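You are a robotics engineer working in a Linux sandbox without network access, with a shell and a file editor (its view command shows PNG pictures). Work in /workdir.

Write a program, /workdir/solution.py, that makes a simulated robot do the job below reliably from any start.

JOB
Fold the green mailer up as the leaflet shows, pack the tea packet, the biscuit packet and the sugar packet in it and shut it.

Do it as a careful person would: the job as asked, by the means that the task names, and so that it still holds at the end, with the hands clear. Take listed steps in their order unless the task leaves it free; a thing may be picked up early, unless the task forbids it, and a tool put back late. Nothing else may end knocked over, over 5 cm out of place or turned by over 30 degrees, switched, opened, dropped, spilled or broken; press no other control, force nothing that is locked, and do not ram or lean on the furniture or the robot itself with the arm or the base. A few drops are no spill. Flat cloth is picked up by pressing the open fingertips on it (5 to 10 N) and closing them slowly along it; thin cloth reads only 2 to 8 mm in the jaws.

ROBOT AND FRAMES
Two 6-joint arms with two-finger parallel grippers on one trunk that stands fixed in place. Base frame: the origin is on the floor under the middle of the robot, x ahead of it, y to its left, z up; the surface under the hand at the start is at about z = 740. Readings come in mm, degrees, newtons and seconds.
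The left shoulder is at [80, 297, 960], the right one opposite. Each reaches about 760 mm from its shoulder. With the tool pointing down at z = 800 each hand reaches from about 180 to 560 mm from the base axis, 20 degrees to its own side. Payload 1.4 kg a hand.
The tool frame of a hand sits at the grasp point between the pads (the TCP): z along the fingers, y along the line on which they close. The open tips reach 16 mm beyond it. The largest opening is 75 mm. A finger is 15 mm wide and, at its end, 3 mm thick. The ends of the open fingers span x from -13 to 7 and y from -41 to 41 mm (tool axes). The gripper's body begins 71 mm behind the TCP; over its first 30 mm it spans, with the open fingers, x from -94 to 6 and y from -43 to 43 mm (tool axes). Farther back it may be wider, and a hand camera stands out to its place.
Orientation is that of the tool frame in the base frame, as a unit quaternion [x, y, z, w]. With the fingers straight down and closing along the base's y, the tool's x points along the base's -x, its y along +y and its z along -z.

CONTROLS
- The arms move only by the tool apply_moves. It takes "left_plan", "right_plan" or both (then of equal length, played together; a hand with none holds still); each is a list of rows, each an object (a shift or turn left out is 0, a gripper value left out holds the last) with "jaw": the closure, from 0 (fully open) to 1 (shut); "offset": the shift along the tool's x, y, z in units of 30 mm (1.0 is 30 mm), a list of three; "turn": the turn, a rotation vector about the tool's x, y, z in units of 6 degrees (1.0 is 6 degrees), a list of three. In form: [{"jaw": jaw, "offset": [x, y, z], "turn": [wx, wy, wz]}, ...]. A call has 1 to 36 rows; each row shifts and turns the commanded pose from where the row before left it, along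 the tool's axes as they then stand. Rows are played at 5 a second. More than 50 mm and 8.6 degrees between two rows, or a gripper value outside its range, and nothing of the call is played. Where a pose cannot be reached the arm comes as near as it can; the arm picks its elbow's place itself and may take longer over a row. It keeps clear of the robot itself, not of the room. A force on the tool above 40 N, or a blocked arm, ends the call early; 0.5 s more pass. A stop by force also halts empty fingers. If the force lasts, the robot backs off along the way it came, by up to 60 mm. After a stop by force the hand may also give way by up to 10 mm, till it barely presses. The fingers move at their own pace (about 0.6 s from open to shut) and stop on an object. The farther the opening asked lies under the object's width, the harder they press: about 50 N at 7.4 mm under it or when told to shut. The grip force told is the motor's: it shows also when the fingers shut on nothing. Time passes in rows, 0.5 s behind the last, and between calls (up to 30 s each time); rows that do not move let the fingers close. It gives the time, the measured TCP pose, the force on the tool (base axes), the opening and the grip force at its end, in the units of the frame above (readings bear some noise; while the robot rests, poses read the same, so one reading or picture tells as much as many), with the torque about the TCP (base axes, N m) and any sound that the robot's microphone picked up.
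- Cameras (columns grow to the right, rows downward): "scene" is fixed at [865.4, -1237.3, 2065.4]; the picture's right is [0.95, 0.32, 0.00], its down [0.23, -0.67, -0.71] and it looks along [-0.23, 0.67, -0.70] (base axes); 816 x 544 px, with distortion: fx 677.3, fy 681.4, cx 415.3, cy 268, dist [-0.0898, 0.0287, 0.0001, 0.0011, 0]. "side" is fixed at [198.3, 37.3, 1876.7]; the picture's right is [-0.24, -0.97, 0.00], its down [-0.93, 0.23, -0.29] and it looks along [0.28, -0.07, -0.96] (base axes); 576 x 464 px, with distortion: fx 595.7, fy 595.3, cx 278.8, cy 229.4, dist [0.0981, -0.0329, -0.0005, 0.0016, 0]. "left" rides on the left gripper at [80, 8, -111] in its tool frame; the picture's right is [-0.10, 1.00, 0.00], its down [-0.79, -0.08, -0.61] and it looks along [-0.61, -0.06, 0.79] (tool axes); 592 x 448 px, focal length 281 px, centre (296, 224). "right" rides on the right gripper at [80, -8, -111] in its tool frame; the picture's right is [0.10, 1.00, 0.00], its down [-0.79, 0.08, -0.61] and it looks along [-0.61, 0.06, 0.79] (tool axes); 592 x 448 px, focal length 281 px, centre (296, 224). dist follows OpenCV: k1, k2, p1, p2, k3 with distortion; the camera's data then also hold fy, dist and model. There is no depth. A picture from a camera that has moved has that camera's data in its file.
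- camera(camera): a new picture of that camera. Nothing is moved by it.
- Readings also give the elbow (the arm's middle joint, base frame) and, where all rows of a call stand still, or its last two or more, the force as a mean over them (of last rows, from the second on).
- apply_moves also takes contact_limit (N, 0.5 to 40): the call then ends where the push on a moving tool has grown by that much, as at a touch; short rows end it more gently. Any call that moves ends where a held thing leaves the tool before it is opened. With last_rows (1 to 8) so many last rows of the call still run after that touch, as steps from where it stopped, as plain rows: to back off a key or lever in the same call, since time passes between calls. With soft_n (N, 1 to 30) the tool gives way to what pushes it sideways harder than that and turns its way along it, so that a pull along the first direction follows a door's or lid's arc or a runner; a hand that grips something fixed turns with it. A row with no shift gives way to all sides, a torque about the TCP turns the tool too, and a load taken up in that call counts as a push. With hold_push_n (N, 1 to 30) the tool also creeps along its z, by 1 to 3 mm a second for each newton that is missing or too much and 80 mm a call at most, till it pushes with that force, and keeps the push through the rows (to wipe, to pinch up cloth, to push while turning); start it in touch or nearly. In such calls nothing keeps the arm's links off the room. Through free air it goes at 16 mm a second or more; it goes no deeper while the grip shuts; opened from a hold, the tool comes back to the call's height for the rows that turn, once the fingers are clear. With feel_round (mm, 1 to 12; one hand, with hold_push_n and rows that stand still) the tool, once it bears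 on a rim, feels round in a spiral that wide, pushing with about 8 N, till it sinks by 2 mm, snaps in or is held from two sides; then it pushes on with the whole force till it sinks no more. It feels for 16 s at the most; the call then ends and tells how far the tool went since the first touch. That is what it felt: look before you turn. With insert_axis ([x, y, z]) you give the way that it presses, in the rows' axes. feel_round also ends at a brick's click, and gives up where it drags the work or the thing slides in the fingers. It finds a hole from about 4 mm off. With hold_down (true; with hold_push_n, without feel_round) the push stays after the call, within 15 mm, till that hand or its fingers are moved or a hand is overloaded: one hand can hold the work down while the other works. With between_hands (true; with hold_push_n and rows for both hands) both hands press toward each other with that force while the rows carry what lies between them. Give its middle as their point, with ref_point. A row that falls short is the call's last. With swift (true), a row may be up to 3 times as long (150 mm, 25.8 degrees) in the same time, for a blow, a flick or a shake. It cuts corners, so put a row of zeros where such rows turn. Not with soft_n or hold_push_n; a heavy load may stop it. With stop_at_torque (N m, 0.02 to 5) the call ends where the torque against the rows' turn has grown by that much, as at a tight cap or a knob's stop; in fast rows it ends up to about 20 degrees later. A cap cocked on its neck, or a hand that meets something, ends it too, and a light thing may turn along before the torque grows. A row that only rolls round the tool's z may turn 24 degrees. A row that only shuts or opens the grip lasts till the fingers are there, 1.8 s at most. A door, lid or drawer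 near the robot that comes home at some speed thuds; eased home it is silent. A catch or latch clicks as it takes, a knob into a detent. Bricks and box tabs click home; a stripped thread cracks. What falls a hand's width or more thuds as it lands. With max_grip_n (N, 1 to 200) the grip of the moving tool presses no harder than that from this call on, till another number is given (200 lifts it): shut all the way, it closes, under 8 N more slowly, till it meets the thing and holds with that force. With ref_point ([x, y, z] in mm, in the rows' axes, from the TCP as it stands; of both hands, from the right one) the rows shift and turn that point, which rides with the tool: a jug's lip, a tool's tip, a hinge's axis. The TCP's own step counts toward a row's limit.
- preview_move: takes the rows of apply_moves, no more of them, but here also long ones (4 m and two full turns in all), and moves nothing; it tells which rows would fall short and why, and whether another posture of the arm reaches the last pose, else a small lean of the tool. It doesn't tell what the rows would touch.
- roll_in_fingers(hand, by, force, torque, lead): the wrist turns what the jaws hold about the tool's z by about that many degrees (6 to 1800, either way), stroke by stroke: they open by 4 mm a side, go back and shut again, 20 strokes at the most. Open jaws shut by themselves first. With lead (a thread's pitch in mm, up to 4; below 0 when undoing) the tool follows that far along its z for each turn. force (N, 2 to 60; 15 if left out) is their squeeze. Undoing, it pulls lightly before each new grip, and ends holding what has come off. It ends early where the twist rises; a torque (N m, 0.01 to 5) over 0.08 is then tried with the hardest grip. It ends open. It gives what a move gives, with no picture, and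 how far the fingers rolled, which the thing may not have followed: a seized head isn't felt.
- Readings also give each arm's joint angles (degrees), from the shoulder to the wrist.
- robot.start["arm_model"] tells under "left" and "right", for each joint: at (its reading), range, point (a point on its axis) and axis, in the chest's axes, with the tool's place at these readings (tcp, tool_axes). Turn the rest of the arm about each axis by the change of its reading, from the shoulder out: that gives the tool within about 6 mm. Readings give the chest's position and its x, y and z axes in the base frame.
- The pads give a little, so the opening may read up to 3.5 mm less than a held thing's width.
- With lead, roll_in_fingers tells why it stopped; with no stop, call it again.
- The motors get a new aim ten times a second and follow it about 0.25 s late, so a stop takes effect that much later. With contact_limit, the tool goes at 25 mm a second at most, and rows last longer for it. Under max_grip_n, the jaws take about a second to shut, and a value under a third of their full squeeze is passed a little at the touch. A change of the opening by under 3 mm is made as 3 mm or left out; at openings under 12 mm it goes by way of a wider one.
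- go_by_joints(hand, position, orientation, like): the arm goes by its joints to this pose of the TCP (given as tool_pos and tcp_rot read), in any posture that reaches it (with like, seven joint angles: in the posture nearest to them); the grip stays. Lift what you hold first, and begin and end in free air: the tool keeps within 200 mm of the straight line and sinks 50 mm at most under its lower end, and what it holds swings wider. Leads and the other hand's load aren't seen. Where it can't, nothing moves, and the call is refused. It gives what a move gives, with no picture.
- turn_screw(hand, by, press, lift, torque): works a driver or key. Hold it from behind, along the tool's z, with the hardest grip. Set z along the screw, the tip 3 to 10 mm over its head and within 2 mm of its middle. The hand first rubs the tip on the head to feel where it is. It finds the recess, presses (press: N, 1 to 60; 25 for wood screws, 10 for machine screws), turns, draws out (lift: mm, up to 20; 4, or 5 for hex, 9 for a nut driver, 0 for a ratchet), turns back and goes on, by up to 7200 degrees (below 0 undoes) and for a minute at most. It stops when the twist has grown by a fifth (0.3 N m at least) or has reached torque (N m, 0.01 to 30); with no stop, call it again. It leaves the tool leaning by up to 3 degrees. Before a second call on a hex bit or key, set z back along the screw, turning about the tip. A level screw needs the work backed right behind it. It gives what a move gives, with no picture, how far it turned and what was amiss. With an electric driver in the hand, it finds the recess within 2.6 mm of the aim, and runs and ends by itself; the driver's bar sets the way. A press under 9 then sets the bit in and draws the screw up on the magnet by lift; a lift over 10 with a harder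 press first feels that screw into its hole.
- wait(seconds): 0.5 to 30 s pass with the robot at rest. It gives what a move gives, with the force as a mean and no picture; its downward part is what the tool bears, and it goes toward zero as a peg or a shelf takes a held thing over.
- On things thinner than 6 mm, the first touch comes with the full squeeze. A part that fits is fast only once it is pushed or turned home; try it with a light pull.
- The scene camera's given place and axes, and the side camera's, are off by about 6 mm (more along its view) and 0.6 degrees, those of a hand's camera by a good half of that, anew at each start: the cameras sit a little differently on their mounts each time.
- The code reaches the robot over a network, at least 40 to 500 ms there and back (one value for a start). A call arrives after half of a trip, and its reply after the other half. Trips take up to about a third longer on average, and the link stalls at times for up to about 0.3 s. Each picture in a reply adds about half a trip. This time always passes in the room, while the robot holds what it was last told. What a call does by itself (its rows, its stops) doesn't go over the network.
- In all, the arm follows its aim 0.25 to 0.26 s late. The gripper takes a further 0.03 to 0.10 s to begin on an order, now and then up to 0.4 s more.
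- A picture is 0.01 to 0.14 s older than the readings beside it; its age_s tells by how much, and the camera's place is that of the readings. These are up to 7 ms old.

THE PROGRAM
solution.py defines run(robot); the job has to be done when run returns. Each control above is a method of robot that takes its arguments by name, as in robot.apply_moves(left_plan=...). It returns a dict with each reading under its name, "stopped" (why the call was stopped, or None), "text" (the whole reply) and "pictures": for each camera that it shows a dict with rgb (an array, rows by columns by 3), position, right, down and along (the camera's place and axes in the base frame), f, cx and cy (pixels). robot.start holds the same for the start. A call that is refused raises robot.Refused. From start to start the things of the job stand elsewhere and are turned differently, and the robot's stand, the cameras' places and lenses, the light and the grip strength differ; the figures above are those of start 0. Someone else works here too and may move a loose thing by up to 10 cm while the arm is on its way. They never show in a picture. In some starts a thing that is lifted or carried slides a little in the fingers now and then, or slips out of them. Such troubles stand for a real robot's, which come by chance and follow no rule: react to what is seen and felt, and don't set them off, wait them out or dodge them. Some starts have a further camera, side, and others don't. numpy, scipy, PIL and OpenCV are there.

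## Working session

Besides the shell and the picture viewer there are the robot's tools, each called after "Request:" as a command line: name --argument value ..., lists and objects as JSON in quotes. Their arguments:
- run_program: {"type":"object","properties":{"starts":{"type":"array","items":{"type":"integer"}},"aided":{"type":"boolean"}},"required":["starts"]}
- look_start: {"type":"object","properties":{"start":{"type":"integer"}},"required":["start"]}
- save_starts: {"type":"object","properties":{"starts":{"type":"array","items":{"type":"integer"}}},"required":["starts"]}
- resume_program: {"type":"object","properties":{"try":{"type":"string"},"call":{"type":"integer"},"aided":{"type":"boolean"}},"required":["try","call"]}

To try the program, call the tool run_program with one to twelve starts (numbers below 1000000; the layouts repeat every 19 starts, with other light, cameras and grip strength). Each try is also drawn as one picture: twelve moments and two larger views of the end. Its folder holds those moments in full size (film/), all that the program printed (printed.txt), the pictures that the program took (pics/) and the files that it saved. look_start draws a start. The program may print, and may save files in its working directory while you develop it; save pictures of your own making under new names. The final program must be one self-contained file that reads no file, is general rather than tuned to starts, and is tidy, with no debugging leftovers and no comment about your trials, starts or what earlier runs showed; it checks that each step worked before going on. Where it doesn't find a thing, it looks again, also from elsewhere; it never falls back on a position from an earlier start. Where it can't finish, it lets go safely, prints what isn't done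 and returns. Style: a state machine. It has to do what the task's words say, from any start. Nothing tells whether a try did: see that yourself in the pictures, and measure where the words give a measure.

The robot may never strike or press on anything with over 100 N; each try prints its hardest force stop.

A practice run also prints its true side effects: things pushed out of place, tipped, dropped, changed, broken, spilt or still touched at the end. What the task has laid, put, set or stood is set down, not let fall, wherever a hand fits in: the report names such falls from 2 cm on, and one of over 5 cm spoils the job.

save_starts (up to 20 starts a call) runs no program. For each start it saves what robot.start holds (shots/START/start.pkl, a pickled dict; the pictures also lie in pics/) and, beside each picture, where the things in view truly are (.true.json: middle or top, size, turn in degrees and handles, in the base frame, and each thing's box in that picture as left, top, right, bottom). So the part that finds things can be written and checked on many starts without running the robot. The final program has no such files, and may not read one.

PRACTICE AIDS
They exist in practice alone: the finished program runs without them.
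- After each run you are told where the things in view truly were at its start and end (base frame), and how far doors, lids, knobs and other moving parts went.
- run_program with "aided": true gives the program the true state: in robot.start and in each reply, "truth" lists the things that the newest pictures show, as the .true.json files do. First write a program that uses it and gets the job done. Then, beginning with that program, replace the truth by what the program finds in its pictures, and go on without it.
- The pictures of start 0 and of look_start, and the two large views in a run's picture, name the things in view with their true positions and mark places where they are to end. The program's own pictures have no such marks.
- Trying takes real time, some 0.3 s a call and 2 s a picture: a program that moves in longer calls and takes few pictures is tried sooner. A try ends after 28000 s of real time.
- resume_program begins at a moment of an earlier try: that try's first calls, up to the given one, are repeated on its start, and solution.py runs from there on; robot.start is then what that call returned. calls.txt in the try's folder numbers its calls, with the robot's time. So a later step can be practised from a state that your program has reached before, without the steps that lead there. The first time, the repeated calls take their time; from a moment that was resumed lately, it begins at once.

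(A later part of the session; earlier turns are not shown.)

```bash
cd /workdir; cat dev/bot.py
```

```text
import numpy as np, pickle, re, glob
from collections import namedtuple
from kin import *
np.set_printoptions(precision=1,suppress=True,linewidth=200)
GIVE=np.degrees(1/np.array([80,80,80,20,17,10.]))
FLEX=np.array([0,0,.05,.5,.3,.8])
STICK=np.array([.38,.35,.3,.6,.65,.6]); RUB=np.array([.115,.115,.115,.4,.8,.8])
SLOW=np.array([0,0,0,.6,.1,.3])
TIP=np.array([0.5,0,15.])
DRY=[]; LOG=[]
Aim=namedtuple('Aim','p R w force')
def cs(a): return np.cos(np.radians(a))
def sn(a): return np.sin(np.radians(a))
def rv(Ra,Rb): return Rot.from_matrix(Ra.T@Rb).as_rotvec()
def ang(Ra,Rb): return np.degrees(np.linalg.norm(rv(Ra,Rb)))
def blend(a,b,u):
    R=a.R@rotv(rv(a.R,b.R)*u)
    return Aim((1-u)*(a.p+a.R@TIP)+u*(b.p+b.R@TIP)-R@TIP,R,a.w+(b.w-a.w)*u,a.force+(b.force-a.force)*u)
def tool(tilt,az,roll): return rz(az)@ry(tilt)@rz(roll)@np.diag([1.,-1,-1])
def weights(hand,q):
    p,R,pts,B=fk(hand,q,True); axes=[np.array([0,0,-SIDE[hand]]),B[:,1],B[:,1],B[:,1],-SIDE[hand]*B[:,0],-SIDE[hand]*R[:,2]]
    piv=[pts[0],pts[0],pts[1],pts[2],pts[3],pts[3]]
    parts=[(1.0,p+R@[-30,0,-110],5),(1.2,(pts[0]+pts[1])/2,1),(.8,(pts[1]+pts[2])/2,2),(.5,pts[2],2),(.4,pts[3],3)]
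    return np.array([[m*.0098*(j<=k)*((c-o)[0]*a[1]-(c-o)[1]*a[0]) for j,(o,a) in enumerate(zip(piv,axes))] for m,c,k in parts])
def sag(hand,q): return FLEX*weights(hand,q)[0]
def friction(hand,q,torque,lead):
    g=weights(hand,q).sum(0)
    return lead*(STICK+RUB*np.abs(g-torque))+np.array([0,.2-.03*g[1],-.1,0,0,0])
def clearance(o,w=0,pad=0,toward=(0,0,-1)):
    R=tool(*o) if len(np.shape(o))==1 else o
    ys=(0,2*pad) if pad and w>5 else (-w/2-2,w/2+2)
    return max(R@[x-TIP[0],y,16-TIP[2]]@toward for x in (-4.5,6.5) for y in ys)
class Halt(Exception): pass
class Frame:
    def __init__(s,c,B): s.c,s.B=np.array(c,float),B
    def aim(s,hand,xyz,o,w=0,force=(0,0,0),pad=0):
        m=-SIDE[hand]; M=np.diag([m,1.,1]); R=s.B@M@(tool(*o) if len(np.shape(o))==1 else o)@np.diag([1.,m,1])
        return Aim(s.c+s.B@M@np.asarray(xyz,float)-R@(TIP+[0,m*pad*w/2,0]),R,w,s.B@M@np.asarray(force,float))
    def of(s,hand,a,pad=0):
        m=-SIDE[hand]; return s.B.T@(a.p+a.R@(TIP+[0,m*pad*a.w/2,0])-s.c)*[m,1,1]
class Arm:
    def __init__(s,hand,r):
        s.hand=hand; s.offset=np.zeros(6); s.lead=np.zeros(6); s.read(r)
        s.sent=Aim(*pose(r,hand),r[hand+'_grip_width'],np.zeros(3)); s.goal=s.here()
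    def read(s,r): s.q=q6(r,s.hand); s.w=r[s.hand+'_grip_width']; s.F=np.array(r[s.hand+'_force']); s.raw=pose(r,s.hand)
    def here(s,force=np.zeros(3)):
        q=s.q+s.offset+sag(s.hand,s.q)-FLEX*(jac(s.hand,s.q,TIP)[:3].T@force)
        return Aim(*fk(s.hand,q),s.w,np.array(force,float))
    def plan(s,a):
        q,margin=ik(s.hand,a.p,a.R)
        if margin<0 and not DRY: print('IK!',s.hand,round(margin),q)
        torque=jac(s.hand,q,TIP)[:3].T@a.force
        return q-s.offset-sag(s.hand,q)+FLEX*torque,torque
    def commands(s,start,path):
        out=[]; last,load=s.plan(start)
        if not start.force.any(): last=s.q
        for k,a in enumerate(path):
            q,torque=s.plan(a); change=q-last+.1*GIVE*(torque-load)
            moves=np.abs(change)>.08; s.lead=np.where(moves,np.sign(change),s.lead)
            extra=friction(s.hand,q,torque,s.lead)
            rows=[np.where(moves,last,q)+GIVE*load]*(k==0)+[q+GIVE*torque+SLOW*(q-last)]+[q+GIVE*torque]*(k==len(path)-1)
            out+=[Aim(*fk(s.hand,np.clip(x+extra,LO+.5,HI-.5)),a.w,a.force) for x in rows]
            last=np.where(moves,q,last); load=np.where(moves,torque,load)
        return out
class Bot:
    def __init__(s,robot,state=None):
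        s.robot=robot; s.r=robot.start; s.truth=robot.start.get('truth'); s.n=0; s.mem={}; s.quiet=False; s.ang={}
        s.arm={h:Arm(h,s.r) for h in SIDE}
        s.arm['left'].offset=np.array([.72,-.2,-.2,-.35,1.7,-.25]); s.arm['right'].offset=np.array([.25,.8,-.7,.7,1.55,-.7])
        for a in s.arm.values(): a.goal=a.here()
        if state: s.__dict__.update(pickle.load(open(glob.glob(f'/workdir/runs/{state[0]}*/state_{state[1]}.pkl')[0],'rb')))
        s.take(s.truth)
    def save(s,name):
        pickle.dump(dict(arm=s.arm,n=s.n,mem=s.mem,ang=s.ang,box=s.box,raw=s.raw),open(f'state_{name}.pkl','wb')); pickle.dump(LOG,open('log.pkl','wb')); print('SAVED',name,'call',s.n)
    def take(s,truth):
        s.seen=[]
        for t in truth or []:
            if t['name']=='green mailer': s.box=Frame([*t['centre'][:2],740],rz(t['yaw'])); s.raw=(t['centre'],t['yaw'],t['tilt'])
            elif 'packet' in t['name'] and 'size' in t and 'centre' in t: s.mem[t['name'].split()[0]]=(np.array(t['centre']),t['yaw'],t['size'])
            elif 'now' in t:
                w=t['name'].split()[2:]; side={'left':'L','right':'R'}.get(w[0],''); w=' '.join(w[1:] if side else w)
                n={'front wall':'front','back wall':'back','lid':'lid','front ear':'fear','back ear':'bear','outer wall':'outer','inner wall':'inner','wall top':'top','lid wing':'wing'}.get(w,'tuck')+side
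                s.ang[n]=t['now']; s.seen.append(n)
    def got(s,r):
        s.r=r; s.n+=1; s.take(r.get('truth'))
        for a in s.arm.values(): a.read(r)
    def move(s,step=25,turn=6,hold=0,tag='',opts={},again=1,**ways):
        seq={}; paths={}
        for h,way in ways.items():
            arm=s.arm[h]; path=[]; start=arm.goal
            for b in ([way] if isinstance(way,Aim) else way):
                a=arm.goal; n=max(1,int(np.ceil(max(np.linalg.norm(b.p+b.R@TIP-a.p-a.R@TIP)/step,ang(a.R,b.R)/turn,np.linalg.norm(b.force-a.force)/6))))
                path+=[blend(a,b,k/n) for k in range(1,n+1)]; arm.goal=b
            seq[h]=arm.commands(start,path); paths[h]=path
        n=max(map(len,seq.values()))+hold; rows={h:[] for h in seq}; prev={h:s.arm[h].sent for h in seq}
        for k in range(n):
            nxt={h:v[min(k,len(v)-1)] for h,v in seq.items()}
            m=max(1,*(int(np.ceil(max(np.linalg.norm(nxt[h].p-prev[h].p)/48,ang(nxt[h].R,prev[h].R)/8.4))) for h in seq))
            for h in seq: rows[h]+=[blend(prev[h],nxt[h],(i+1)/m) for i in range(m)]
            prev=nxt
        if s.check(rows,paths,tag): return s.r
        for i in range(0,len(rows[h]),36):
            args={}; chain={h:[s.arm[h].sent]+rows[h][i:i+36] for h in rows}
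            for h,c in chain.items():
                args[h+'_plan']=[{'offset':(a.R.T@(b.p-a.p)/30).tolist(),'turn':(np.degrees(rv(a.R,b.R))/6).tolist(),'jaw':float(np.clip(1-b.w/75,0,1))} for a,b in zip(c,c[1:])]; s.arm[h].sent=c[-1]
            s.got(s.robot.apply_moves(**args,**opts))
            extra=[l for l in s.r['text'].split('\n') if not re.match(r'(stops so far|t:|left_|right_|chest|left joints|right joints)',l)]
            if extra: print('  !',' | '.join(extra)[:150])
            lost=[h for h in SIDE if h+' hand out of reach' in s.r['text']]
            why=s.r['stopped']
            if why or lost:
                for h in SIDE: a=s.arm[h]; print('  halt',h,s.box.of(h,a.here()),s.box.B.T@a.F,s.r[h+'_torque'],a.w)
                held={h:a.goal for h,a in s.arm.items() if h not in ways}
                for h in (SIDE if why else lost): s.resync(h)
                if not(again and why and 'passed its limit' in why): raise Halt(why or 'out of reach')
                if held: s.move(again=0,**held)
                rest={h:p[int(np.argmin([np.linalg.norm(a.p-s.arm[h].goal.p) for a in p])):] for h,p in paths.items()}
                return s.move(step,turn,hold,tag,opts,again-1,**rest)
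        for h in ways:
            a=s.arm[h]
            if not a.goal.force.any() and not DRY: LOG.append((s.n,h,tag,a.plan(a.goal)[0],a.q.copy(),a.lead.copy(),ik(h,*a.sent[:2])[0]))
        if tag:
            for h in ways:
                a=s.arm[h]; t=a.here(a.goal.force); m=[-SIDE[h],1,1]
                print(f'{s.n} {tag} {h[0]} at{s.box.of(h,t)} e{s.box.of(h,t)-s.box.of(h,a.goal._replace(w=t.w))} F{s.box.B.T@a.F*m} w{a.w:.0f}',end=' ')
            s.angles()
        return s.r
    def settle(s,hs,within=2.0):
        for h in ([hs] if isinstance(hs,str) else hs):
            a=s.arm[h]
            for _ in range(3):
                t=a.here(a.goal.force); e=t.p+t.R@TIP-a.goal.p-a.goal.R@TIP
                if DRY or np.linalg.norm(e)<within: break
                dq=a.plan(a.goal)[0]-a.q; cmd=ik(h,*a.sent[:2])[0]; act=np.abs(dq)>.12; turn=act&(np.sign(dq)!=a.lead)
                print('   settle',h[0],e)
                full=np.abs(friction(h,a.q,0,np.sign(dq))); cmd=np.where(turn,a.q+dq+np.sign(dq)*np.clip(np.abs(cmd-a.q),.6*full,full),cmd+act*dq); a.lead=np.where(act,np.sign(dq),a.lead)
                b=Aim(*fk(h,cmd),a.sent.w,a.sent.force); row={'offset':(a.sent.R.T@(b.p-a.sent.p)/30).tolist(),'turn':(np.degrees(rv(a.sent.R,b.R))/6).tolist()}
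                s.got(s.robot.apply_moves(**{h+'_plan':[row]})); a.sent=b
    def resync(s,h):
        arm=s.arm[h]; p,R=arm.raw; p=p+[0,0,4]
        try: s.got(s.robot.go_by_joints(hand=h,position=p.tolist(),orientation=Rot.from_matrix(R).as_quat().tolist()))
        except s.robot.Refused as e: print('refused',e); p,R=arm.raw
        arm.sent=Aim(p,R,arm.sent.w,np.zeros(3)); arm.goal=arm.here()._replace(w=arm.sent.w); arm.lead*=0
    def check(s,rows,paths,tag): return False
    def angles(s): print('|',*s.raw,' '.join(f'{k}{"" if k in s.seen else "?"}={v:.0f}' for k,v in s.ang.items() if abs(v)>1 and abs(v-s.mem.get('last',{}).get(k,0))>.7)); s.mem['last']={k:(v if abs(v-s.mem.get('last',{}).get(k,0))>.7 else s.mem.get('last',{}).get(k,0)) for k,v in s.ang.items()}
    def pic(s,cam,name=None):
        r=s.robot.camera(camera=cam); s.n+=1; s.take(r.get('truth')); p=r['pictures'][cam]
        if name: pickle.dump(dict(pic=p,r={k:v for k,v in s.r.items() if k!='pictures'},ang=s.ang,seen=s.seen,raw=s.raw,force={h:a.goal.force for h,a in s.arm.items()}),open(f'{name}.pkl','wb'))
        return p
    def wait(s,t=0.5): s.got(s.robot.wait(seconds=t))
```

```bash
cd /workdir; cat dev/steps.py
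```

```text
from bot import *
from model import frames
L,R='left','right'; H=(L,R)
OTHER={L:R,R:L}; NONE=np.zeros(3)
ROOM=Frame([0,0,740],rz(-90))
def up(p,dz): return np.array(p,float)+[0,0,dz]
def on(panel,xyz,**angles):
    Rm,t=frames(angles)[panel]; return Rm@np.array(xyz,float)+t,Rm
def go(b,h,way,**kw): return b.move(**{h:way},**kw)
def tip(b,h,pad=0,box=None): a=b.arm[h]; return (box or b.box).of(h,a.here(a.goal.force),pad)
def raised(a,dz): return a._replace(p=a.p+[0,0,dz],force=NONE)
def rise(b,hs,z=130,w=None):
    ways={}
    for h in ([hs] if isinstance(hs,str) else hs):
        g=b.arm[h].goal; dz=max(0,z-b.box.of(h,g)[2]); ways[h]=[raised(g,0),raised(g,dz)._replace(w=g.w if w is None else w)]
    b.move(**ways,step=40)
def press(b,h,xyz,o,force,w=0,pad=0,above=40):
    box=b.box; A=lambda p,f=0:box.aim(h,p,o,w,(0,0,-f),pad); xyz=up(xyz,clearance(o,w,pad))
    go(b,h,A(up(xyz,above)),step=40,turn=8)
    go(b,h,[A(up(xyz,6)),A(up(xyz,-2))],step=12)
    go(b,h,A(xyz,force),tag='press')
def pry(b,h,edge,radius,angle=70,push=14,o=(10,0,-90),w=40):
    box=b.box; A=lambda p,f=NONE:box.aim(h,p,o,w,f,-1); x,y=edge; z=clearance(o,w,-1)
    go(b,h,A((x+10,y,30)),step=40,turn=8)
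    go(b,h,[A((x+10,y,z+6)),A((x+10,y,z-3))],step=12)
    go(b,h,A((x+10,y,z),(0,0,-3))); z=tip(b,h,-1,box)[2]
    g=OTHER[h]; hold=b.arm[g].goal
    go(b,h,[A((x,y,z),(-2,0,-3))],step=5)
    b.move(**{h:A((x,y,z),(-push,0,-3)),g:hold._replace(force=hold.force+A(NONE,(push*.4,0,0)).force)}); x=tip(b,h,-1,box)[0]
    go(b,h,[A((x-radius*(1-cs(a)),y,z+radius*sn(a)),(-push*cs(a)-sn(a),0,cs(a)-push*sn(a))) for a in np.arange(3,angle+1,5)],step=5,tag='pry')
    b.move(**{h:[raised(b.arm[h].goal,0),A((x+5,y,radius+20))],g:hold},tag='off')
def grasps(h,c,yaw,w):
    out=[]
    for flip in (0,180):
        for t in range(-45,46,5):
            Rm=rz(yaw+flip)@ry(t)@np.diag([1.,-1,-1]); z=740+2+clearance(ry(t)@np.diag([1.,-1,-1]))
            a=Aim(np.array([*c[:2],z])-Rm@TIP,Rm,w,NONE); m=min(ik(h,a.p+[0,0,dz],a.R)[1] for dz in (0,90))
            out.append((min(m,15)-abs(t)*.2,a))
    return max(out,key=lambda x:x[0])
def lean(h,a,margin=14):
    t=a.p+a.R@TIP; axis=np.cross(unit([t[0]-60,t[1]-300*SIDE[h],0]),[0,0,1])
    for d in range(0,46,3):
        Rm=rotv(axis*np.radians(d))@a.R
        if ik(h,t-Rm@TIP,Rm)[1]>margin: break
    return a._replace(p=t-Rm@TIP,R=Rm)
def shut(b,h,w,force=200):
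    go(b,h,b.arm[h].goal._replace(w=w),opts={'max_grip_n':force})
    for _ in range(4):
        w0=b.arm[h].w; b.wait(.5)
        if abs(b.arm[h].w-w0)<.5: break
    return b.arm[h].w
def park(b,name,spot):
    c,yaw,size=b.mem[name]; h=L if c[1]>0 else R; m,a=grasps(h,c,yaw,min(75,size[1]+24)); print('grasp',m)
    go(b,h,raised(a,90),step=40,turn=8); go(b,h,[raised(a,20),a],tag='down',hold=1)
    print(shut(b,h,size[1]-10,25)); a=b.arm[h].goal
    t=max((Aim(np.array([*spot,a.p[2]])+rz(d)@np.r_[(a.p-c)[:2],0],rz(d)@a.R,a.w,NONE) for d in (-yaw,180-yaw)),key=lambda t:ik(h,t.p,t.R)[1])
    go(b,h,[raised(a,25),raised(t,25),raised(t,10),t],step=35,turn=8,tag='set'); shut(b,h,75); go(b,h,raised(t._replace(w=75),120),step=40); print(b.mem[name])
def heading(box): return np.degrees(np.arctan2(box.B[1,0],box.B[0,0]))
def drag(b,centre,yaw,force=9):
    c0,B0=b.box.c,b.box.B; turn=np.clip((yaw-heading(b.box)+180)%360-180,-60,60)
    m0=c0+B0@[0,40,0]; m1=np.array([*centre,740.])+rz(yaw)@[0,40,0]
    def A(h,u,z,f=0):
        fr=Frame(m0+(m1-m0)*u,rz(-90)); d=turn*(u-.5); m=-SIDE[h]
        return fr.aim(h,(105*cs(d),105*m*sn(d),z+2),(30,-50,-45),0,(0,0,-f))
    b.move(**{h:A(h,0,60) for h in H},step=40,turn=8)
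    b.move(**{h:[A(h,0,10),A(h,0,1)] for h in H},step=12)
    def way(h):
        out=[A(h,0,3,force)]
        for u in np.linspace(0,1,9)[1:]:
            a=A(h,u,3,force); v=a.p-A(h,u-.05,3).p; out.append(a._replace(force=a.force+.6*force*v/max(np.linalg.norm(v),.5)))
        return out
    b.move(**{h:way(h) for h in H},step=12,tag='drag',hold=1); rise(b,H,60); b.angles()
def against(b,h,panel,xy,ang,o,force,w=0,pad=0,gap=0,side=0,box=None):
    p,Rm=on(panel,(*xy,3*side),**ang); n=Rm[:,2]*(1-2*side)
    return (box or b.box).aim(h,p-n*(clearance(o,w,pad,n)+gap),o,w,n*force,pad)
def mixo(a,c,u): u=np.clip(u,0,1); return tuple(np.array(a,float)*(1-u)+np.array(c,float)*u)
def world(b,h,tilt,az,roll):
    m=-SIDE[h]; return rz(-m*(heading(b.box)+90))@tool(tilt,az,roll)
def flipped(box,al):
    Rm=rx(-al); piv=np.array([0,59,1.5]); return Frame(box.c+box.B@(piv-Rm@piv),box.B@Rm)
def ear_up(b):
    hold=world(b,L,20,-20,-20)
    b.move(left=b.box.aim(L,(55,-92,60),hold),right=b.box.aim(R,(154,-92,60),(10,0,-90),40),step=40,turn=8)
    press(b,L,(55,-92,3),hold,22)
    pry(b,R,(144,-92),54)
    rise(b,L,40); b.save('e')
FORK=(62,-70,-90)
def enter(b,x):
    o=FORK; w=60; box=b.box; z=clearance(o,w,-1); A=lambda p,f=NONE:box.aim(R,p,o,w,f,-1)
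    go(b,R,[A((140,-140,60)),A((140,-138,z+8))],step=35,turn=8)
    go(b,R,A((140,-136,z-3),(0,0,-2)),step=6); z=tip(b,R,-1,box)[2]+2
    go(b,R,A((140,-136,z)))
    go(b,R,A((128,-116,z)),step=6,tag='under')
    go(b,R,A((x,-118,z+1),(-3,0,0)),step=8,tag='in')
def flip(b):
    press(b,L,(30,104,3),(50,45,-60),15); enter(b,100); box=b.box; w=60
    def S(al,f,y=-100,w=w,x=100,o=FORK):
        fr=flipped(box,al); n=box.B.T@fr.B[:,2]; p=box.B.T@(fr.c+fr.B@[x,y,0]-box.c)
        return box.aim(R,p-n*clearance(o,w,-1,n),o,w,n*f,-1)
    go(b,R,[S(5,1,-116),S(15,2,-108),S(25,2.5)]+[S(a,2.7) for a in (40,55,70,85,100,110,117)],step=14,tag='flip')
    b.wait(8); b.angles()
    go(b,R,[S(a,f) for a,f in ((105,1),(90,0),(75,0),(60,0),(48,0))],step=15,tag='ease')
    def T(al,w,y=-100):
        o=mixo(FORK,(45,-75,-90),al/55); fr=flipped(box,al); p=box.B.T@(fr.c+fr.B@[70,y,1.5]-box.c); p[2]=max(p[2],clearance(o,w)+8)
        return box.aim(R,p,o,w)
    go(b,R,[S(48,0,x=70),T(56,60,-95)],step=12,tag='fork'); go(b,R,T(56,25,-95),hold=2)
    g=b.arm[L].goal; go(b,L,[raised(g,0),box.aim(L,(120,130,50),(50,40,-60)),box.aim(L,(230,130,100),(45,20,-70))],tag='away')
    go(b,R,[T(a,25) for a in (45,30,15,5)],step=12,tag='topple')
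    go(b,R,T(5,25,-145),tag='out'); b.save('t')
def back(b):
    box=b.box; o=(55,-85,-90); push=world(b,L,58,1,-138); A=lambda p:box.aim(R,p,o)
    b.move(right=[box.aim(R,(75,-135,65),(48,-75,-90),25),A((20,-60,50))],left=box.aim(L,(195,150,80),world(b,L,55,-8,-125)),step=40,turn=8)
    press(b,R,(0,-31,3),o,13,above=25); box=b.box
    def S(t,f,x=55):
        a=against(b,L,'lid',(x,143),{'back':t,'lid':min(0,(142-t)*1.8)},world(b,L,np.interp(t,(90,150),(58,48)),1,-138),0,box=box)
        return a._replace(force=against(b,L,'back',(x,120),{'back':t},push,f,box=box).force)
    go(b,L,[box.aim(L,(130,142,66),push),S(42,0,75),S(45,0)],step=15,tag='behind')
    for ts in ((55,70,85),(100,115),(130,140),(150,158),(164,170)): go(b,L,[S(t,np.interp(t,(45,130,142,170),(0,5.5,6,10))) for t in ts],step=10,tag='sweep'); b.pic('scene',f'b{ts[-1]}')
    b.wait(15); b.angles()
    go(b,L,[S(t,f) for t,f in ((155,6),(140,3.5),(120,1.5),(100,0),(80,0))],step=15,tag='ease')
    go(b,L,[box.aim(L,(175,115,95),push),box.aim(L,(225,50,110),(35,0,-60))],tag='off')
    g=b.arm[R].goal; go(b,R,[raised(g,0),A((60,-100,60))]); b.save('k')
def front(b):
    press(b,L,(15,0,3),(25,-10,10),19,above=90); enter(b,92); box=b.box; w=60
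    S=lambda t,f,x,y=-111,o=FORK,w=w:against(b,R,'front',(x,y),{'front':t},o,f,w,-1,box=box)
    go(b,R,[S(t,min(5,t/4),90,min(-111,-118+t/4)) for t in (10,20,30,45,60,75,88)],step=10,tag='sweep')
    o=(50,-75,-90); go(b,R,[S(t,0,90) for t in (70,50,30)]+[S(30,0,90,-145),S(28,0,60,-145,o)],step=15,tag='ease'); go(b,R,S(28,0,45,-145,o,0),hold=2)
    rise(b,L,30); press(b,L,(15,24,3),(35,-12,0),14,above=20); b.save('f1')
def sweep(b,h,ways,tag='sweep',step=12,share=.8):
    g=OTHER[h]; hold=b.arm[g].goal; base=hold.force*[0,0,1]
    for way in ways:
        f=way[-1].force*[1,1,0]; p0=b.arm[h].goal; n=max(1,int(sum(np.ceil(np.linalg.norm(y.p-x.p)/step) for x,y in zip([p0]+way,way)))); f0=b.arm[g].goal.force
        b.move(**{h:way,g:[hold._replace(force=f0+(base-share*f-f0)*(k+1)/n) for k in range(n)]},step=step,tag=tag)
def front2(b,o=(55,-75,-90)):
    box=b.box; S=lambda t,f,y=-119:against(b,R,'front',(15,y),{'front':t},o,f,box=box)
    sweep(b,R,[[S(t,np.clip((t-38)/10.5,0,7.5)) for t in ts] for ts in ((32,45,60),(75,90),(105,120),(132,146))])
    b.pic('scene','s140'); b.wait(30); b.angles(); b.wait(30); b.angles()
    sweep(b,R,[[S(t,f) for t,f in ((130,3),(110,1),(90,0),(72,0))]],step=15,tag='back')
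    go(b,R,box.aim(R,(60,-110,130),(40,-60,-90)),tag='off'); rise(b,L,120); b.save('f2')
def wall_aim(box,h,x,angle,r=52,w=30,force=NONE,lift=0,tilt=0,lean=None):
    p,Rm=on('front',(x,-59-r,1.5),front=angle)
    return box.aim(h,up(p,lift),rx(90-(angle if lean is None else lean))@tool(tilt,0,0),w,force)
def slide(b,centre,yaw,h=R,x=35):
    box=b.box; t=b.ang.get('front',87); A=lambda fr,**k:wall_aim(fr,h,x,t,lean=90,r=47,**k)
    g=OTHER[h]; go(b,g,ROOM.aim(g,(290,330,190),(15,0,-60)),step=40,turn=8)
    go(b,h,A(box,w=44,lift=70),step=40,turn=8); go(b,h,A(box,w=44),step=15,tag='straddle',hold=1)
    print(shut(b,h,0,20)); d=(yaw-heading(box)+180)%360-180; c=np.array([*centre,740.])
    go(b,h,[A(Frame(box.c+(c-box.c)*u,rz(d*u)@box.B),w=0) for u in np.linspace(0,1,7)[1:]],step=10,turn=4,tag='slide',hold=2)
    shut(b,h,30); rise(b,h,130); b.angles()
EARS={'fear':((0,(45,-45,-120)),(30,(45,-30,-120)),(60,(45,-15,-120))),'bear':((0,(48,8,-98)),(30,(50,0,-90)),(60,(55,-15,-90)),(90,(60,-30,-90)),(120,(65,-30,-90)))}
def tween(table,t): return tuple(np.interp(t,[k for k,_ in table],[v[i] for _,v in table]) for i in range(3))
def ear(b,h,name,top=135,wait=5):
    box=b.box; s=-1 if name=='fear' else 1; wall={'fear':'front','bear':'back'}[name]; t0=b.ang.get(wall,85); e0=min(0,b.ang.get(name+h[0].upper(),0))
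    def S(t,f,gap=0,x=131,lean=None):
        a=against(b,h,name+'R',(x,s*81),{wall:np.interp(t,(10,75),(t0,93)),name+'R':t},tween(EARS[name],t),f,gap=gap,box=box)
        return a._replace(force=a.force-[0,0,f*np.interp(t,(70,130),(0,.9))])
    a=S(e0,0,10); far=S(e0,0,10,165)
    go(b,h,[box.aim(h,(170,s*20 if s>0 else -75,95),EARS[name][0][1]),raised(far,30),far],step=30,turn=8); b.settle(h,3)
    go(b,h,a,tag='behind'); b.settle(h)
    sweep(b,h,[[S(t,.3+t/42) for t in ts] for ts in ((0,15,30,45),(60,75,90),(105,120,top))],step=10)
    b.pic('scene',name+h); b.wait(wait); b.angles()
    sweep(b,h,[[S(t,f) for t,f in ((120,1.5),(105,.5),(85,0),(65,0))]+[S(65,0,20)]],step=15,tag='ease')
    go(b,h,box.aim(h,(165,s*25,95),tween(EARS[name],70)),step=30,tag='up')
def ears(b,h):
    g=OTHER[h]; go(b,h,b.box.aim(h,(170,-80,130),EARS['fear'][0][1]),step=40,turn=8)
    press(b,g,(20,0,3),(20,0,0),20,above=110)
    ear(b,h,'fear'); ear(b,h,'bear'); rise(b,g,130); b.save('ears'+h[0])
def leaning(tilt,back): return rx(back)@tool(tilt,0,-90)
def wall_pose(c1,beta): return dict(outerR=c1,topR=beta/2,innerR=beta/2)
ROLL=((38,15,55,64,0),(52,20,52,64,1),(66,25,45,64,1.5),(80,33,38,64,2),(90,45,30,64,2.5),(90,65,20,64,3),(90,85,12,64,3.5),(90,105,8,64,4),(90,120,6,54,4),(90,135,4,42,4),(90,150,2,31,4),(90,165,0,20,4),(90,178,0,11,4))
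def roll_aim(b,h,c1,beta,tilt,w,f,box,gap=0,y=-12,r=45):
    a=against(b,h,'innerR',(173+r,y),wall_pose(c1,beta),leaning(tilt,18),f,w,1,gap,box=box)
    if beta>60: a=a._replace(force=box.aim(h,NONE,(0,0,0),force=(-np.interp(beta,(60,105,135,178),(2.5,2,3,4)),0,-np.interp(beta,(60,90,135,178),(2,4,4.5,3)))).force)
    return a

RAISE=((0,3,8,10),(0,7,8,10),(0,12,7,10),(0,18,6,10),(4,26,4,10),(14,33,2.5,10),(30,38,1.5,14),(45,42,1,18),(60,45,1,22),(75,48,.5,26),(88,50,.5,30))
def raise_side(b,h,w=40):
    box=b.box; o=(10,0,-90); A=lambda p,f=NONE:box.aim(h,p,o,w,f,-1); x,y=245,0; z=clearance(o,w,-1)
    go(b,h,A((x+12,y,40)),step=40,turn=8)
    go(b,h,[A((x+12,y,z+6)),A((x+12,y,z-3))],step=12)
    go(b,h,A((x+12,y,z),(0,0,-3))); z=tip(b,h,-1,box)[2]
    go(b,h,[A((x,y,z),(-2,0,-3))],step=5)
    sweep(b,h,[[A((x,y,z),(-8,0,-3))]],tag='edge'); d=tip(b,h,-1,box)-[x,y,0]; d[1]=0
    def S(c1,beta,n,tilt):
        p,Rm=on('innerR',(np.interp(c1,(14,75),(245,233)),y,0),**wall_pose(c1,beta))
        return box.aim(h,p+d,leaning(tilt,np.interp(c1,(14,60),(0,15))),w,-n*Rm[:,0]+(1+c1/90)*Rm[:,2],-1)
    sweep(b,h,[[S(*k) for k in RAISE[i:j]] for i,j in ((0,4),(4,7),(7,11))],step=8)
    b.pic('scene','up'+h); b.wait(5); b.angles()
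    sweep(b,h,[[S(c,be,0,t)._replace(force=NONE) for c,be,t in ((70,38,22),(50,28,15))]],step=15,tag='ease')
    go(b,h,[raised(b.arm[h].goal,45)],tag='off')
def roll_side(b,h):
    box=b.box; S=lambda k,**kw:roll_aim(b,h,*k,box,**kw); a=S(ROLL[0])
    go(b,h,[box.aim(h,(215,-12,160),leaning(30,18),64,pad=1),box.aim(h,(240,-12,115),leaning(50,18),64,pad=1),box.aim(h,(225,-12,82),leaning(55,18),64,pad=1),a],step=25,tag='behind')
    for i,j in ((1,4),(4,6),(6,8),(8,10),(10,12),(12,13)):
        sweep(b,h,[[S(k) for k in ROLL[i:j]]],step=7); b.pic('scene',f'roll{j}{h[0]}')
    print(shut(b,h,0,30)); b.angles()
HOLD=(15,-75,-15)
def nudge(b):
    press(b,L,(55,10,3),(20,0,0),12,above=110); box=b.box; o=(45,-60,-90)
    A=lambda t,f=0:against(b,R,'front',(50,-117),{'front':t},o,f,box=box)
    go(b,R,[raised(A(65),60),A(65)],step=30,turn=8)
    for t in (88,96,100,100):
        go(b,R,[A(80),A(t,1.5)],step=5,hold=2); x=b.ang['front']; b.wait(3); y=b.ang['front']; go(b,R,A(70),step=8); z=b.ang['front']; b.wait(3); print(t,x,y,'->',z,b.ang['front'],b.ang['fearR'])
```

```bash
cd /workdir; cat dev/kin.py dev/model.py dev/geo.py dev/dry.py /tmp/d.py dev/out.sh dev/mont.py dev/common.py
```

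```text
import numpy as np
from scipy.spatial.transform import Rotation as Rot
SIDE={'left':1,'right':-1}
UPPER,FORE,FORE_OFF,WRIST,TOOL_Z,TOOL_X=264.0,252.3,np.radians(13.75),73.9,166.4,44.0
LO=np.array([-148,-88,2,-88,2,-118.]);HI=np.array([173,118,175,88,178,118.])
def unit(v): v=np.asarray(v,float); return v/np.linalg.norm(v)
def rotv(v): return Rot.from_rotvec(v).as_matrix()
def rx(d): return rotv([np.radians(d),0,0])
def ry(d): return rotv([0,np.radians(d),0])
def rz(d): return rotv([0,0,np.radians(d)])
def fk(hand,q,links=False):
    s=SIDE[hand]
    A=rz(-s*q[0]); p=np.array([60.,300.*s,960.])+A@[20,0,0]; pts=[p]
    B=A@ry(q[1]); p=p+B@[0,0,UPPER]; pts.append(p)
    B=B@ry(q[2]); p=p+B@[-FORE*np.sin(FORE_OFF),0,FORE*np.cos(FORE_OFF)]; pts.append(p)
    B=B@ry(q[3]); p=p+B@[0,0,WRIST]; pts.append(p)
    R=B@rx(-s*(q[4]-90))@rz(-s*q[5]); p=p+R@[TOOL_X,0,TOOL_Z]
    return (p,R,pts,B) if links else (p,R)
def ik(hand,p,R):
    s=SIDE[hand]
    W=p-R@[TOOL_X,0,TOOL_Z]-[60.,300.*s,960.]
    az=np.arctan2(W[1],W[0]); M=rotv([0,0,-az])@R; z=M[:,2]
    phi=np.arctan2(z[0],z[2])%(2*np.pi); b=-np.arcsin(np.clip(z[1],-1,1))
    N=(rotv([0,phi,0])@rotv([b,0,0])).T@M; roll=np.arctan2(N[1,0],N[0,0])
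    r=np.hypot(W[0],W[1])-20-WRIST*np.sin(phi); h=W[2]-WRIST*np.cos(phi)
    c=(r*r+h*h-UPPER**2-FORE**2)/(2*UPPER*FORE)
    e=np.arccos(np.clip(c,-1,1))
    q2=np.arctan2(r,h)-np.arctan2(FORE*np.sin(e),UPPER+FORE*np.cos(e)); q4=e+FORE_OFF
    q=np.degrees([-s*az,q2,q4,phi-q2-q4,np.pi/2-s*b,-s*roll])
    margin=min((q-LO).min(),(HI-q).min(),np.degrees(e)-15 if c<1 else -15-100*(c-1))
    return q,margin
def q6(r,hand): return np.delete(np.array(r[hand+'_joint angles'],float),2)
def pose(r,hand): return np.array(r[hand+'_tool_pos'],float),Rot.from_quat(r[hand+'_tcp_rot']).as_matrix()
def jac(hand,q,tp=(0,0,0)):
    p,R=fk(hand,q); P=p+R@np.asarray(tp,float); J=np.zeros((6,6))
    for j in range(6):
        d=np.array(q,float); d[j]+=1e-3; p2,R2=fk(hand,d)
        J[:3,j]=(p2+R2@np.asarray(tp,float)-P)/np.radians(1e-3)/1000; J[3:,j]=Rot.from_matrix(R2@R.T).as_rotvec()/np.radians(1e-3)
    return J
import numpy as np, cv2
from kin import *
TABLE=740.0; CARD=3.0
def _panels():
    def full(half): return half+[(-x,y) for x,y in half[::-1]]
    P={'base':(None,None,None,full([(93.3,-59),(93.3,59)])),
       'front':('base',(0,-59),(-1,0),full([(90,-131),(90,-59)])),
       'back':('base',(0,59),(1,0),full([(90,59),(90,132)])),
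       'lid':('back',(0,132),(1,0),full([(82,132),(82,246.5)])),
       'tuck':('lid',(0,246.5),(1,0),full([(77,246.5),(77,294),(75.5,301.5),(71,308),(64.5,312.5),(57,314)]))}
    for s,n in ((1,'R'),(-1,'L')):
        def m(pts): return [(s*x,y) for x,y in pts][::s]
        ax=(0,-s)
        P['outer'+n]=('base',(s*93.3,0),ax,m([(93.3,-60),(166.5,-60),(166.5,60),(93.3,60)]))
        P['top'+n]=('outer'+n,(s*166.5,0),ax,m([(166.5,-56),(173,-56),(173,56),(166.5,56)]))
        P['inner'+n]=('top'+n,(s*173,0),ax,m([(173,-56),(245,-53.5),(245,53.5),(173,56)]))
        P['fear'+n]=('front',(s*90,0),ax,m([(90,-129),(119.5,-128),(144,-114.5),(144,-68),(139,-63),(90,-62.5)]))
        P['bear'+n]=('back',(s*90,0),ax,m([(90,62.5),(139,63),(144,68),(144,114.5),(119.5,128),(90,129)]))
        P['wing'+n]=('lid',(s*82,0),ax,m([(82,135),(92,137),(101,140.5),(112,146.5),(122,154),(131,163.5),(146,183),(146,217.5),(82,240)]))
    return P
PANELS=_panels()
def frames(angles):
    F={'base':(np.eye(3),np.zeros(3))}
    for n,(par,piv,ax,_) in PANELS.items():
        if par:
            R0,t0=F[par]; a=angles.get(n,0.0)
            if a==0: F[n]=(R0,t0); continue
            R=cv2.Rodrigues(np.radians(a)*np.array([*ax,0.]))[0]; c=np.array([*piv,CARD/2])
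            F[n]=(R0@R,R0@(c-R@c)+t0)
    return F
def proj(cam,P):
    P=np.asarray(P,float); d=P-np.asarray(cam['position'])
    x=d@np.asarray(cam['right']);y=d@np.asarray(cam['down']);z=np.maximum(d@np.asarray(cam['along']),1e-3)
    x=x/z;y=y/z
    if cam.get('dist') is not None:
        k1,k2,p1,p2,k3=cam['dist']; r2=np.minimum(x*x+y*y,1.0); g=1+k1*r2+k2*r2*r2+k3*r2**3
        x,y=x*g+2*p1*x*y+p2*(r2+2*x*x), y*g+p1*(r2+2*y*y)+2*p2*x*y
    return np.stack([cam['f']*x+cam['cx'],cam.get('fy',cam['f'])*y+cam['cy']],-1)
def inside(poly,pts,margin=0.0):
    poly=np.asarray(poly,float); e=np.roll(poly,-1,0)-poly; n=np.stack([e[:,1],-e[:,0]],1)/np.linalg.norm(e,axis=1)[:,None]
    return ((pts@n.T-(poly*n).sum(1))<margin).all(-1)
def outline(step=4.0):
    pts,nor,own=[],[],[]
    for n,(_,_,_,poly) in PANELS.items():
        poly=np.array(poly,float)
        for a,b in zip(poly,np.roll(poly,-1,0)):
            L=np.linalg.norm(b-a); k=max(1,int(L/step)); out=np.array([b[1]-a[1],a[0]-b[0]])/L
            for u in (np.arange(k)+.5)/k: pts.append(a+(b-a)*u); nor.append(out); own.append(n)
    pts,nor,own=np.array(pts),np.array(nor),np.array(own)
    cover=lambda d:np.any([inside(p[3],pts+d*nor) for p in PANELS.values()],0)
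    return pts,nor,own,~cover(0.4),~cover(0.4)&~cover(2)&~cover(5)
def sample(img,uv): return cv2.remap(img,uv[...,0].astype(np.float32),uv[...,1].astype(np.float32),cv2.INTER_LINEAR,borderMode=cv2.BORDER_REPLICATE)
PTS,NOR,OWN,CUT,FREE=outline()
def fit_flat(cam,c,B,reach=(14,8,4,3,2,2),prior=(30,30,30,.1,.1,.2)):
    im=cv2.GaussianBlur(cam['rgb'].astype(np.float32),(0,0),0.7); G=im[...,1]-im[...,0]; S=im.sum(2)+30; h,w=G.shape
    P=np.c_[PTS[FREE],np.full(FREE.sum(),CARD)]; N=np.c_[NOR[FREE],np.zeros(FREE.sum())]
    x=np.zeros(6); W=lambda x,P:(P@rotv(x[3:]).T+x[:3])@B.T+c
    for r in reach:
        uv=proj(cam,W(x,P)); t=proj(cam,W(x,P+np.cross([0,0,1],N)))-uv; n=np.stack([t[:,1],-t[:,0]],1); n/=np.linalg.norm(n,axis=1)[:,None]+1e-9
        n*=np.sign(((proj(cam,W(x,P+N))-uv)*n).sum(1))[:,None]
        s=np.arange(-r-3,r+3.01,.5); L=uv[:,None]+s[None,:,None]*n[:,None]
        g=sample(G,L); b=sample(S,L); d=(g[:,4:-8]-g[:,8:-4]); 
        ok=(g[:,:-12]/b[:,:-12]>0.07)&(g[:,12:]/b[:,12:]<0.04)&(b[:,12:]>0.9*b[:,:-12])
        k=np.argmax(d*ok,1).clip(1,d.shape[1]-2); i=np.arange(len(k)); good=ok[i,k]&(uv>3).all(1)&(uv<[w-4,h-4]).all(1)
        den=d[i,k-1]-2*d[i,k]+d[i,k+1]; off=s[6:-6][k]+.5*np.clip(.5*(d[i,k-1]-d[i,k+1])/np.minimum(den,-1e-6),-1,1)
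        T=uv+off[:,None]*n
        for _ in range(3):
            u0=proj(cam,W(x,P)); e=((u0-T)*n).sum(1)
            J=np.stack([((proj(cam,W(x+np.eye(6)[j]*st,P))-u0)*n).sum(1)/st for j,st in enumerate([.1]*3+[1e-3]*3)],1)
            wt=good/(1+(e/(r/4))**2)/0.7**2; Pr=np.diag(1/np.array(prior,float)**2)
            x=x-np.linalg.solve(J.T@(J*wt[:,None])+Pr,J.T@(wt*e)+Pr@x)
    return c+B@x[:3],B@rotv(x[3:]),int((good&(abs(e)<1.2)).sum()),float(np.median(abs(e[good]))) if good.any() else 9,x
import numpy as np, cv2
from scipy.spatial import cKDTree, ConvexHull
from kin import *
from model import PANELS, frames, CARD
from PIL import Image, ImageDraw
# hand as convex pieces in tool frame
SEC=[(16,-4.5,6.5,2),(-11,-28,6.5,6.5),(-32,-48,6.5,14),(-52,-92,6.5,22),(-62,-92,6.5,22)]
def boxv(x,y,z): return np.array([[a,b,c] for a in x for b in y for c in z],float)
def cyl(c,ax,r,h0,h1):
    ax=np.array(ax,float); u=np.cross(ax,[.3,.5,.8]); u/=np.linalg.norm(u); v=np.cross(ax,u)
    return np.array([np.array(c)+ax*h+r*(u*np.cos(t)+v*np.sin(t)) for h in (h0,h1) for t in np.arange(12)*np.pi/6])
def pieces(hand,w):
    out=[]
    for s in (1,-1):
        for i,(a,b) in enumerate(zip(SEC,SEC[1:])):
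            out.append((f'f{"+-"[s<0]}{i}',np.vstack([boxv((q[1],q[2]),(s*w/2,s*(w/2+q[3])),(q[0],)) for q in (a,b)])))
    out.append(('body',boxv((-94,6),(-45,45),(-60,-101))))
    out.append(('motor',cyl((-44,0,0),(0,0,1),30,-195,-101)))
    y=8*SIDE[hand]; A=ry(-37.6)
    out.append(('cam',boxv((-21,21),(-21,21),(-23,2))@A.T+[80,y,-111]))
    out.append(('stalk',boxv((-15,85),(y-10,y+10),(-140,-125))))
    return out
_c={}
def cloud(hand,w,step=3.0):
    k=(hand,round(w),step)
    if k not in _c:
        P=[];N=[]
        for n,v in pieces(hand,w):
            st=step if n[0]=='f' else 2.5*step
            for t in ConvexHull(v).simplices:
                a,b,c=v[t]; m=int(max(np.linalg.norm(b-a),np.linalg.norm(c-a),np.linalg.norm(c-b))/st)+1
                p=np.array([a+(b-a)*i/m+(c-a)*j/m for i in range(m+1) for j in range(m+1-i)]); P.append(p); N+=[n]*len(p)
        P=np.vstack(P); _,i=np.unique(np.round(P/(step/2)),axis=0,return_index=True); _c[k]=(P[i],np.array(N)[i])
    return _c[k]
def arm_pieces(hand,pose):
    q,m=ik(hand,*pose); p,R,pts,B=fk(hand,q,True)
    return [('j5',cyl(pts[3],B[:,0],30,-35,65)),('j4',cyl(pts[2],B[:,1],32,-38,38)),('l4',cyl(pts[2],B[:,2],28,0,74)),('fore',cyl(pts[1],unit(pts[2]-pts[1]),28,0,252))]
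def world(hand,pose,w,arm=True):
    P,N=cloud(hand,w); P=P@pose[1].T+pose[0]
    if arm:
        for n,v in arm_pieces(hand,pose):
            v=np.vstack([v[:12]+(v[12:]-v[:12])*u for u in np.linspace(0,1,12)]); P=np.vstack([P,v]); N=np.r_[N,[n]*len(v)]
    return P,N
def hands(pl,wl,pr,wr):
    A,NA=world('left',pl,wl); B,NB=world('right',pr,wr); d,i=cKDTree(A).query(B); k=d.argmin(); return round(d[k],1),str(NA[i[k]]),str(NB[k])
def polydist(poly,p):
    poly=np.asarray(poly,float); e=np.roll(poly,-1,0)-poly; d=p[:,None]-poly[None]
    u=np.clip((d*e).sum(-1)/(e*e).sum(-1),0,1); dist=np.linalg.norm(d-u[...,None]*e,axis=-1).min(1)
    ins=((e[:,0]*d[...,1]-e[:,1]*d[...,0])>=0).all(1); return np.where(ins,-dist,dist)
def card(hand,pose,w,fr,angles,lim=8):
    P,N=world(hand,pose,w); Q=(P-fr[0])@fr[1]; out={}
    if Q[:,2].min()<lim: out['table']=(round(Q[:,2].min(),1),str(N[Q[:,2].argmin()]))
    for n,(R,t) in frames(angles).items():
        L=(Q-t)@R; dz=np.abs(L[:,2]-CARD/2)-CARD/2; m=dz<lim
        if not m.any(): continue
        dp=polydist(PANELS[n][3],L[m,:2]); d=np.where((dp<0)|(dz[m]<0),np.maximum(dp,dz[m]),np.hypot(dp,dz[m])); k=d.argmin()
        if d[k]<lim: out[n]=(round(d[k],1),str(N[m][k]))
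    return out
def draw(fr,angles,hs,views=((200,25),(270,5),(180,89)),size=440,span=520,centre=(0,0,70)):
    polys=[]
    for n,(R,t) in frames(angles).items():
        v=np.c_[np.array(PANELS[n][3],float),np.full(len(PANELS[n][3]),1.5)]; polys.append(((v@R.T+t)@fr[1].T+fr[0],(70,170,100),True))
    for hand,pose,w in hs:
        for n,v in [(n,v@pose[1].T+pose[0]) for n,v in pieces(hand,w)]+arm_pieces(hand,pose):
            for t in ConvexHull(v).simplices: polys.append((v[t],(200,120,110) if hand=='left' else (110,130,210),False))
    W=Image.new('RGB',(size*len(views),size),'white'); c=fr[0]+fr[1]@np.array(centre,float)
    for i,(az,el) in enumerate(views):
        e=rz(az)@ry(-el)@[1,0,0]; r=rz(az)@[0,1,0]; u=np.cross(e,r); Z=np.full((size,size),-1e9); I=np.full((size,size,3),245,np.uint8); yy,xx=np.mgrid[:size,:size]
        for v,col,edge in polys:
            s=np.stack([(v-c)@r,-(v-c)@u,(v-c)@e],1)*size/span+[size/2,size/2,0]; n=np.cross(s[1]-s[0],s[2]-s[0]); n/=np.linalg.norm(n)+1e-9
            x0,y0=np.clip(s[:,:2].min(0).astype(int)-1,0,size); x1,y1=np.clip(s[:,:2].max(0).astype(int)+2,0,size)
            if x1<=x0 or y1<=y0: continue
            m=np.zeros((y1-y0,x1-x0),np.uint8); pp=np.round(s[:,:2]-[x0,y0]).astype(np.int32); cv2.fillConvexPoly(m,pp,1)
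            if edge: cv2.polylines(m,[pp],True,2)
            z=np.clip(s[0,2]-(n[0]*(xx[y0:y1,x0:x1]-s[0,0])+n[1]*(yy[y0:y1,x0:x1]-s[0,1]))/(n[2] if abs(n[2])>1e-3 else 1e-3),s[:,2].min(),s[:,2].max())
            k=(m>0)&(z>Z[y0:y1,x0:x1]); Z[y0:y1,x0:x1][k]=z[k]; I[y0:y1,x0:x1][k]=np.array(col)*(.55+.45*abs(n@unit([.4,-.5,.75]))); I[y0:y1,x0:x1][k&(m==2)]=20
        W.paste(Image.fromarray(I),(size*i,0))
    return W
def stack(ims,out='/workdir/tmp/a.png',cols=1):
    w,h=ims[0].size; W=Image.new('RGB',(w*cols,h*((len(ims)+cols-1)//cols)))
    for i,im in enumerate(ims): W.paste(im,(i%cols*w,i//cols*h))
    W.save(out)
import sys,io,contextlib,pickle
from bot import *
import bot,geo
bot.DRY.append(1)
def coarse(h,a):
    P,N=geo.world(h,(a.p,a.R),round(a.w/15)*15); return P[::5],N[::5]
class Dry(Bot):
    def __init__(s,x,y,yaw,verbose=False):
        class Rb: start=pickle.load(open('/workdir/shots/12/start.pkl','rb'))
        Bot.__init__(s,Rb); s.box=Frame([x,y,740],rz(yaw)); s.raw=''; s.verbose=verbose; s.log=[]; s.r={'stopped':None}; s.snaps=[]
    def save(s,n): pass
    def pic(s,*a): pass
    def wait(s,t=0): pass
    def angles(s): pass
    def check(s,rows,paths,tag):
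        res=dict(joint=99,board=99,leaf=99,hands=99,dp=0); n=len(next(iter(rows.values())))
        for k in sorted(set(list(range(0,n,3))+[n-1])):
            cur={h:rows[h][k] if h in rows else s.arm[h].sent for h in SIDE}; W={h:coarse(h,cur[h]) for h in SIDE}
            for h in rows:
                P=W[h][0]; res['joint']=min(res['joint'],ik(h,cur[h].p,cur[h].R)[1])
                res['board']=min(res['board'],np.maximum(P[:,0]-153,P[:,2]-872).min()); res['leaf']=min(res['leaf'],np.maximum(np.maximum(600+(P[:,2]-740).clip(0)*.25-P[:,0],P[:,1]+130),P[:,2]-1010).min())
            res['hands']=min(res['hands'],geo.cKDTree(W['left'][0]).query(W['right'][0],distance_upper_bound=99)[0].min())
        for k in range(0,max(map(len,paths.values())),2):
            cur={h:paths[h][min(k,len(paths[h])-1)] if h in paths else s.arm[h].goal for h in SIDE}; W={h:coarse(h,cur[h]) for h in SIDE}
            res['hands']=min(res['hands'],geo.cKDTree(W['left'][0]).query(W['right'][0],distance_upper_bound=99)[0].min())
        for h in rows:
            a=s.arm[h]; a.sent=rows[h][-1]; a.q=a.plan(a.goal)[0]; a.w=a.goal.w; a.raw=fk(h,a.q); res['dp']=max(res['dp'],np.linalg.norm(a.sent.p-a.raw[0]))
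            res['joint']=min([res['joint']]+[ik(h,p.p,p.R)[1] for p in paths[h]])
        s.log.append((tag or sys._getframe(2).f_code.co_name+':'+str(sys._getframe(2).f_lineno),res)); s.snaps.append((tag,{h:s.arm[h].goal for h in SIDE}))
        return True
    def worst(s,start=1):
        out=''
        for k in ('joint','board','leaf','hands','dp'):
            i=start+int(np.argmin([r[k]*(-1 if k=='dp' else 1) for _,r in s.log[start:]])); out+=f'{k} {s.log[i][1][k]:.0f}@{i}{s.log[i][0]}  '
        return out
def quiet(f,*a,**k):
    with contextlib.redirect_stdout(io.StringIO()): return f(*a,**k)
import sys; sys.path.insert(0,'/workdir/dev')
from dry import *
import steps
from steps import *
for pl in eval(sys.argv[1]):
    b=Dry(*pl); print(pl); b.ang={'front':87,'back':78}
    for f in sys.argv[2:]:
        n=len(b.log); quiet(lambda:eval(f,dict(vars(steps),b=b))); print(' ',f,b.worst(max(n,1)))
#!/bin/bash
cut -c1-${W:-230} $(ls -d /workdir/runs/* | tail -1)/printed.txt | head -${1:-60}
import sys,pickle,glob,os,numpy as np
from PIL import Image,ImageDraw
def mont(run,names,cols=3,out='/workdir/tmp/a.png',sc=1.0):
    ims=[]
    for n in names:
        n,*crop=n.split(':')
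        f=f'{run}/{n}.pkl'
        im=Image.fromarray(pickle.load(open(f,'rb'))['pic']['rgb']) if os.path.exists(f) else Image.open(glob.glob(f'{run}/pics/{n}*.png')[0])
        if crop: im=im.crop(tuple(map(int,crop[0].split(','))))
        k=min(592*sc/im.width,448*sc/im.height); im=im.resize((int(im.width*k),int(im.height*k)),Image.BICUBIC)
        ImageDraw.Draw(im).text((4,4),n,fill=(255,0,0),font_size=16); ims.append(im)
    w,h=int(592*sc),int(448*sc); cols=min(cols,len(ims))
    W=Image.new('RGB',(w*cols,h*((len(ims)+cols-1)//cols)))
    for i,im in enumerate(ims): W.paste(im,(i%cols*w,i//cols*h))
    W.save(out)
if __name__=='__main__':
    run=sys.argv[1]; run=sorted(glob.glob('/workdir/runs/*'))[-1] if run=='.' else glob.glob(f'/workdir/runs/{run}*')[0]
    mont(run,sys.argv[2:],cols=int(os.environ.get('C',3)),sc=float(os.environ.get('S',1)))
import pickle,json,numpy as np,cv2
def load(s): return pickle.load(open(f'/workdir/shots/{s}/start.pkl','rb'))
def truth(s):
    st=load(s); th={}
    for c in st['pictures']:
        for t in json.load(open(f'/workdir/shots/{s}/pics/000_{c}.true.json'))['things']: th[t['name']]=t
    return th
def proj(cam,P):
    P=np.asarray(P,float); d=P-np.asarray(cam['position'])
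    x=d@np.asarray(cam['right']);y=d@np.asarray(cam['down']);z=d@np.asarray(cam['along'])
    x=x/z;y=y/z
    if cam.get('dist') is not None:
        k1,k2,p1,p2,k3=cam['dist']; r2=x*x+y*y; g=1+k1*r2+k2*r2*r2+k3*r2**3
        x,y=x*g+2*p1*x*y+p2*(r2+2*x*x), y*g+p1*(r2+2*y*y)+2*p2*x*y
    return np.stack([cam['f']*x+cam['cx'],cam.get('fy',cam['f'])*y+cam['cy']],-1)
def rect(cam,c,yaw,xr,yr,res=1.0,z=743):
    xs=np.arange(xr[0],xr[1],res); ys=np.arange(yr[1],yr[0],-res)
    X,Y=np.meshgrid(xs,ys); a=np.radians(yaw)
    P=np.stack([c[0]+X*np.cos(a)-Y*np.sin(a),c[1]+X*np.sin(a)+Y*np.cos(a),np.full_like(X,z)],-1)
    uv=proj(cam,P).astype(np.float32)
    return cv2.remap(cam['rgb'],uv[...,0],uv[...,1],cv2.INTER_CUBIC)
```

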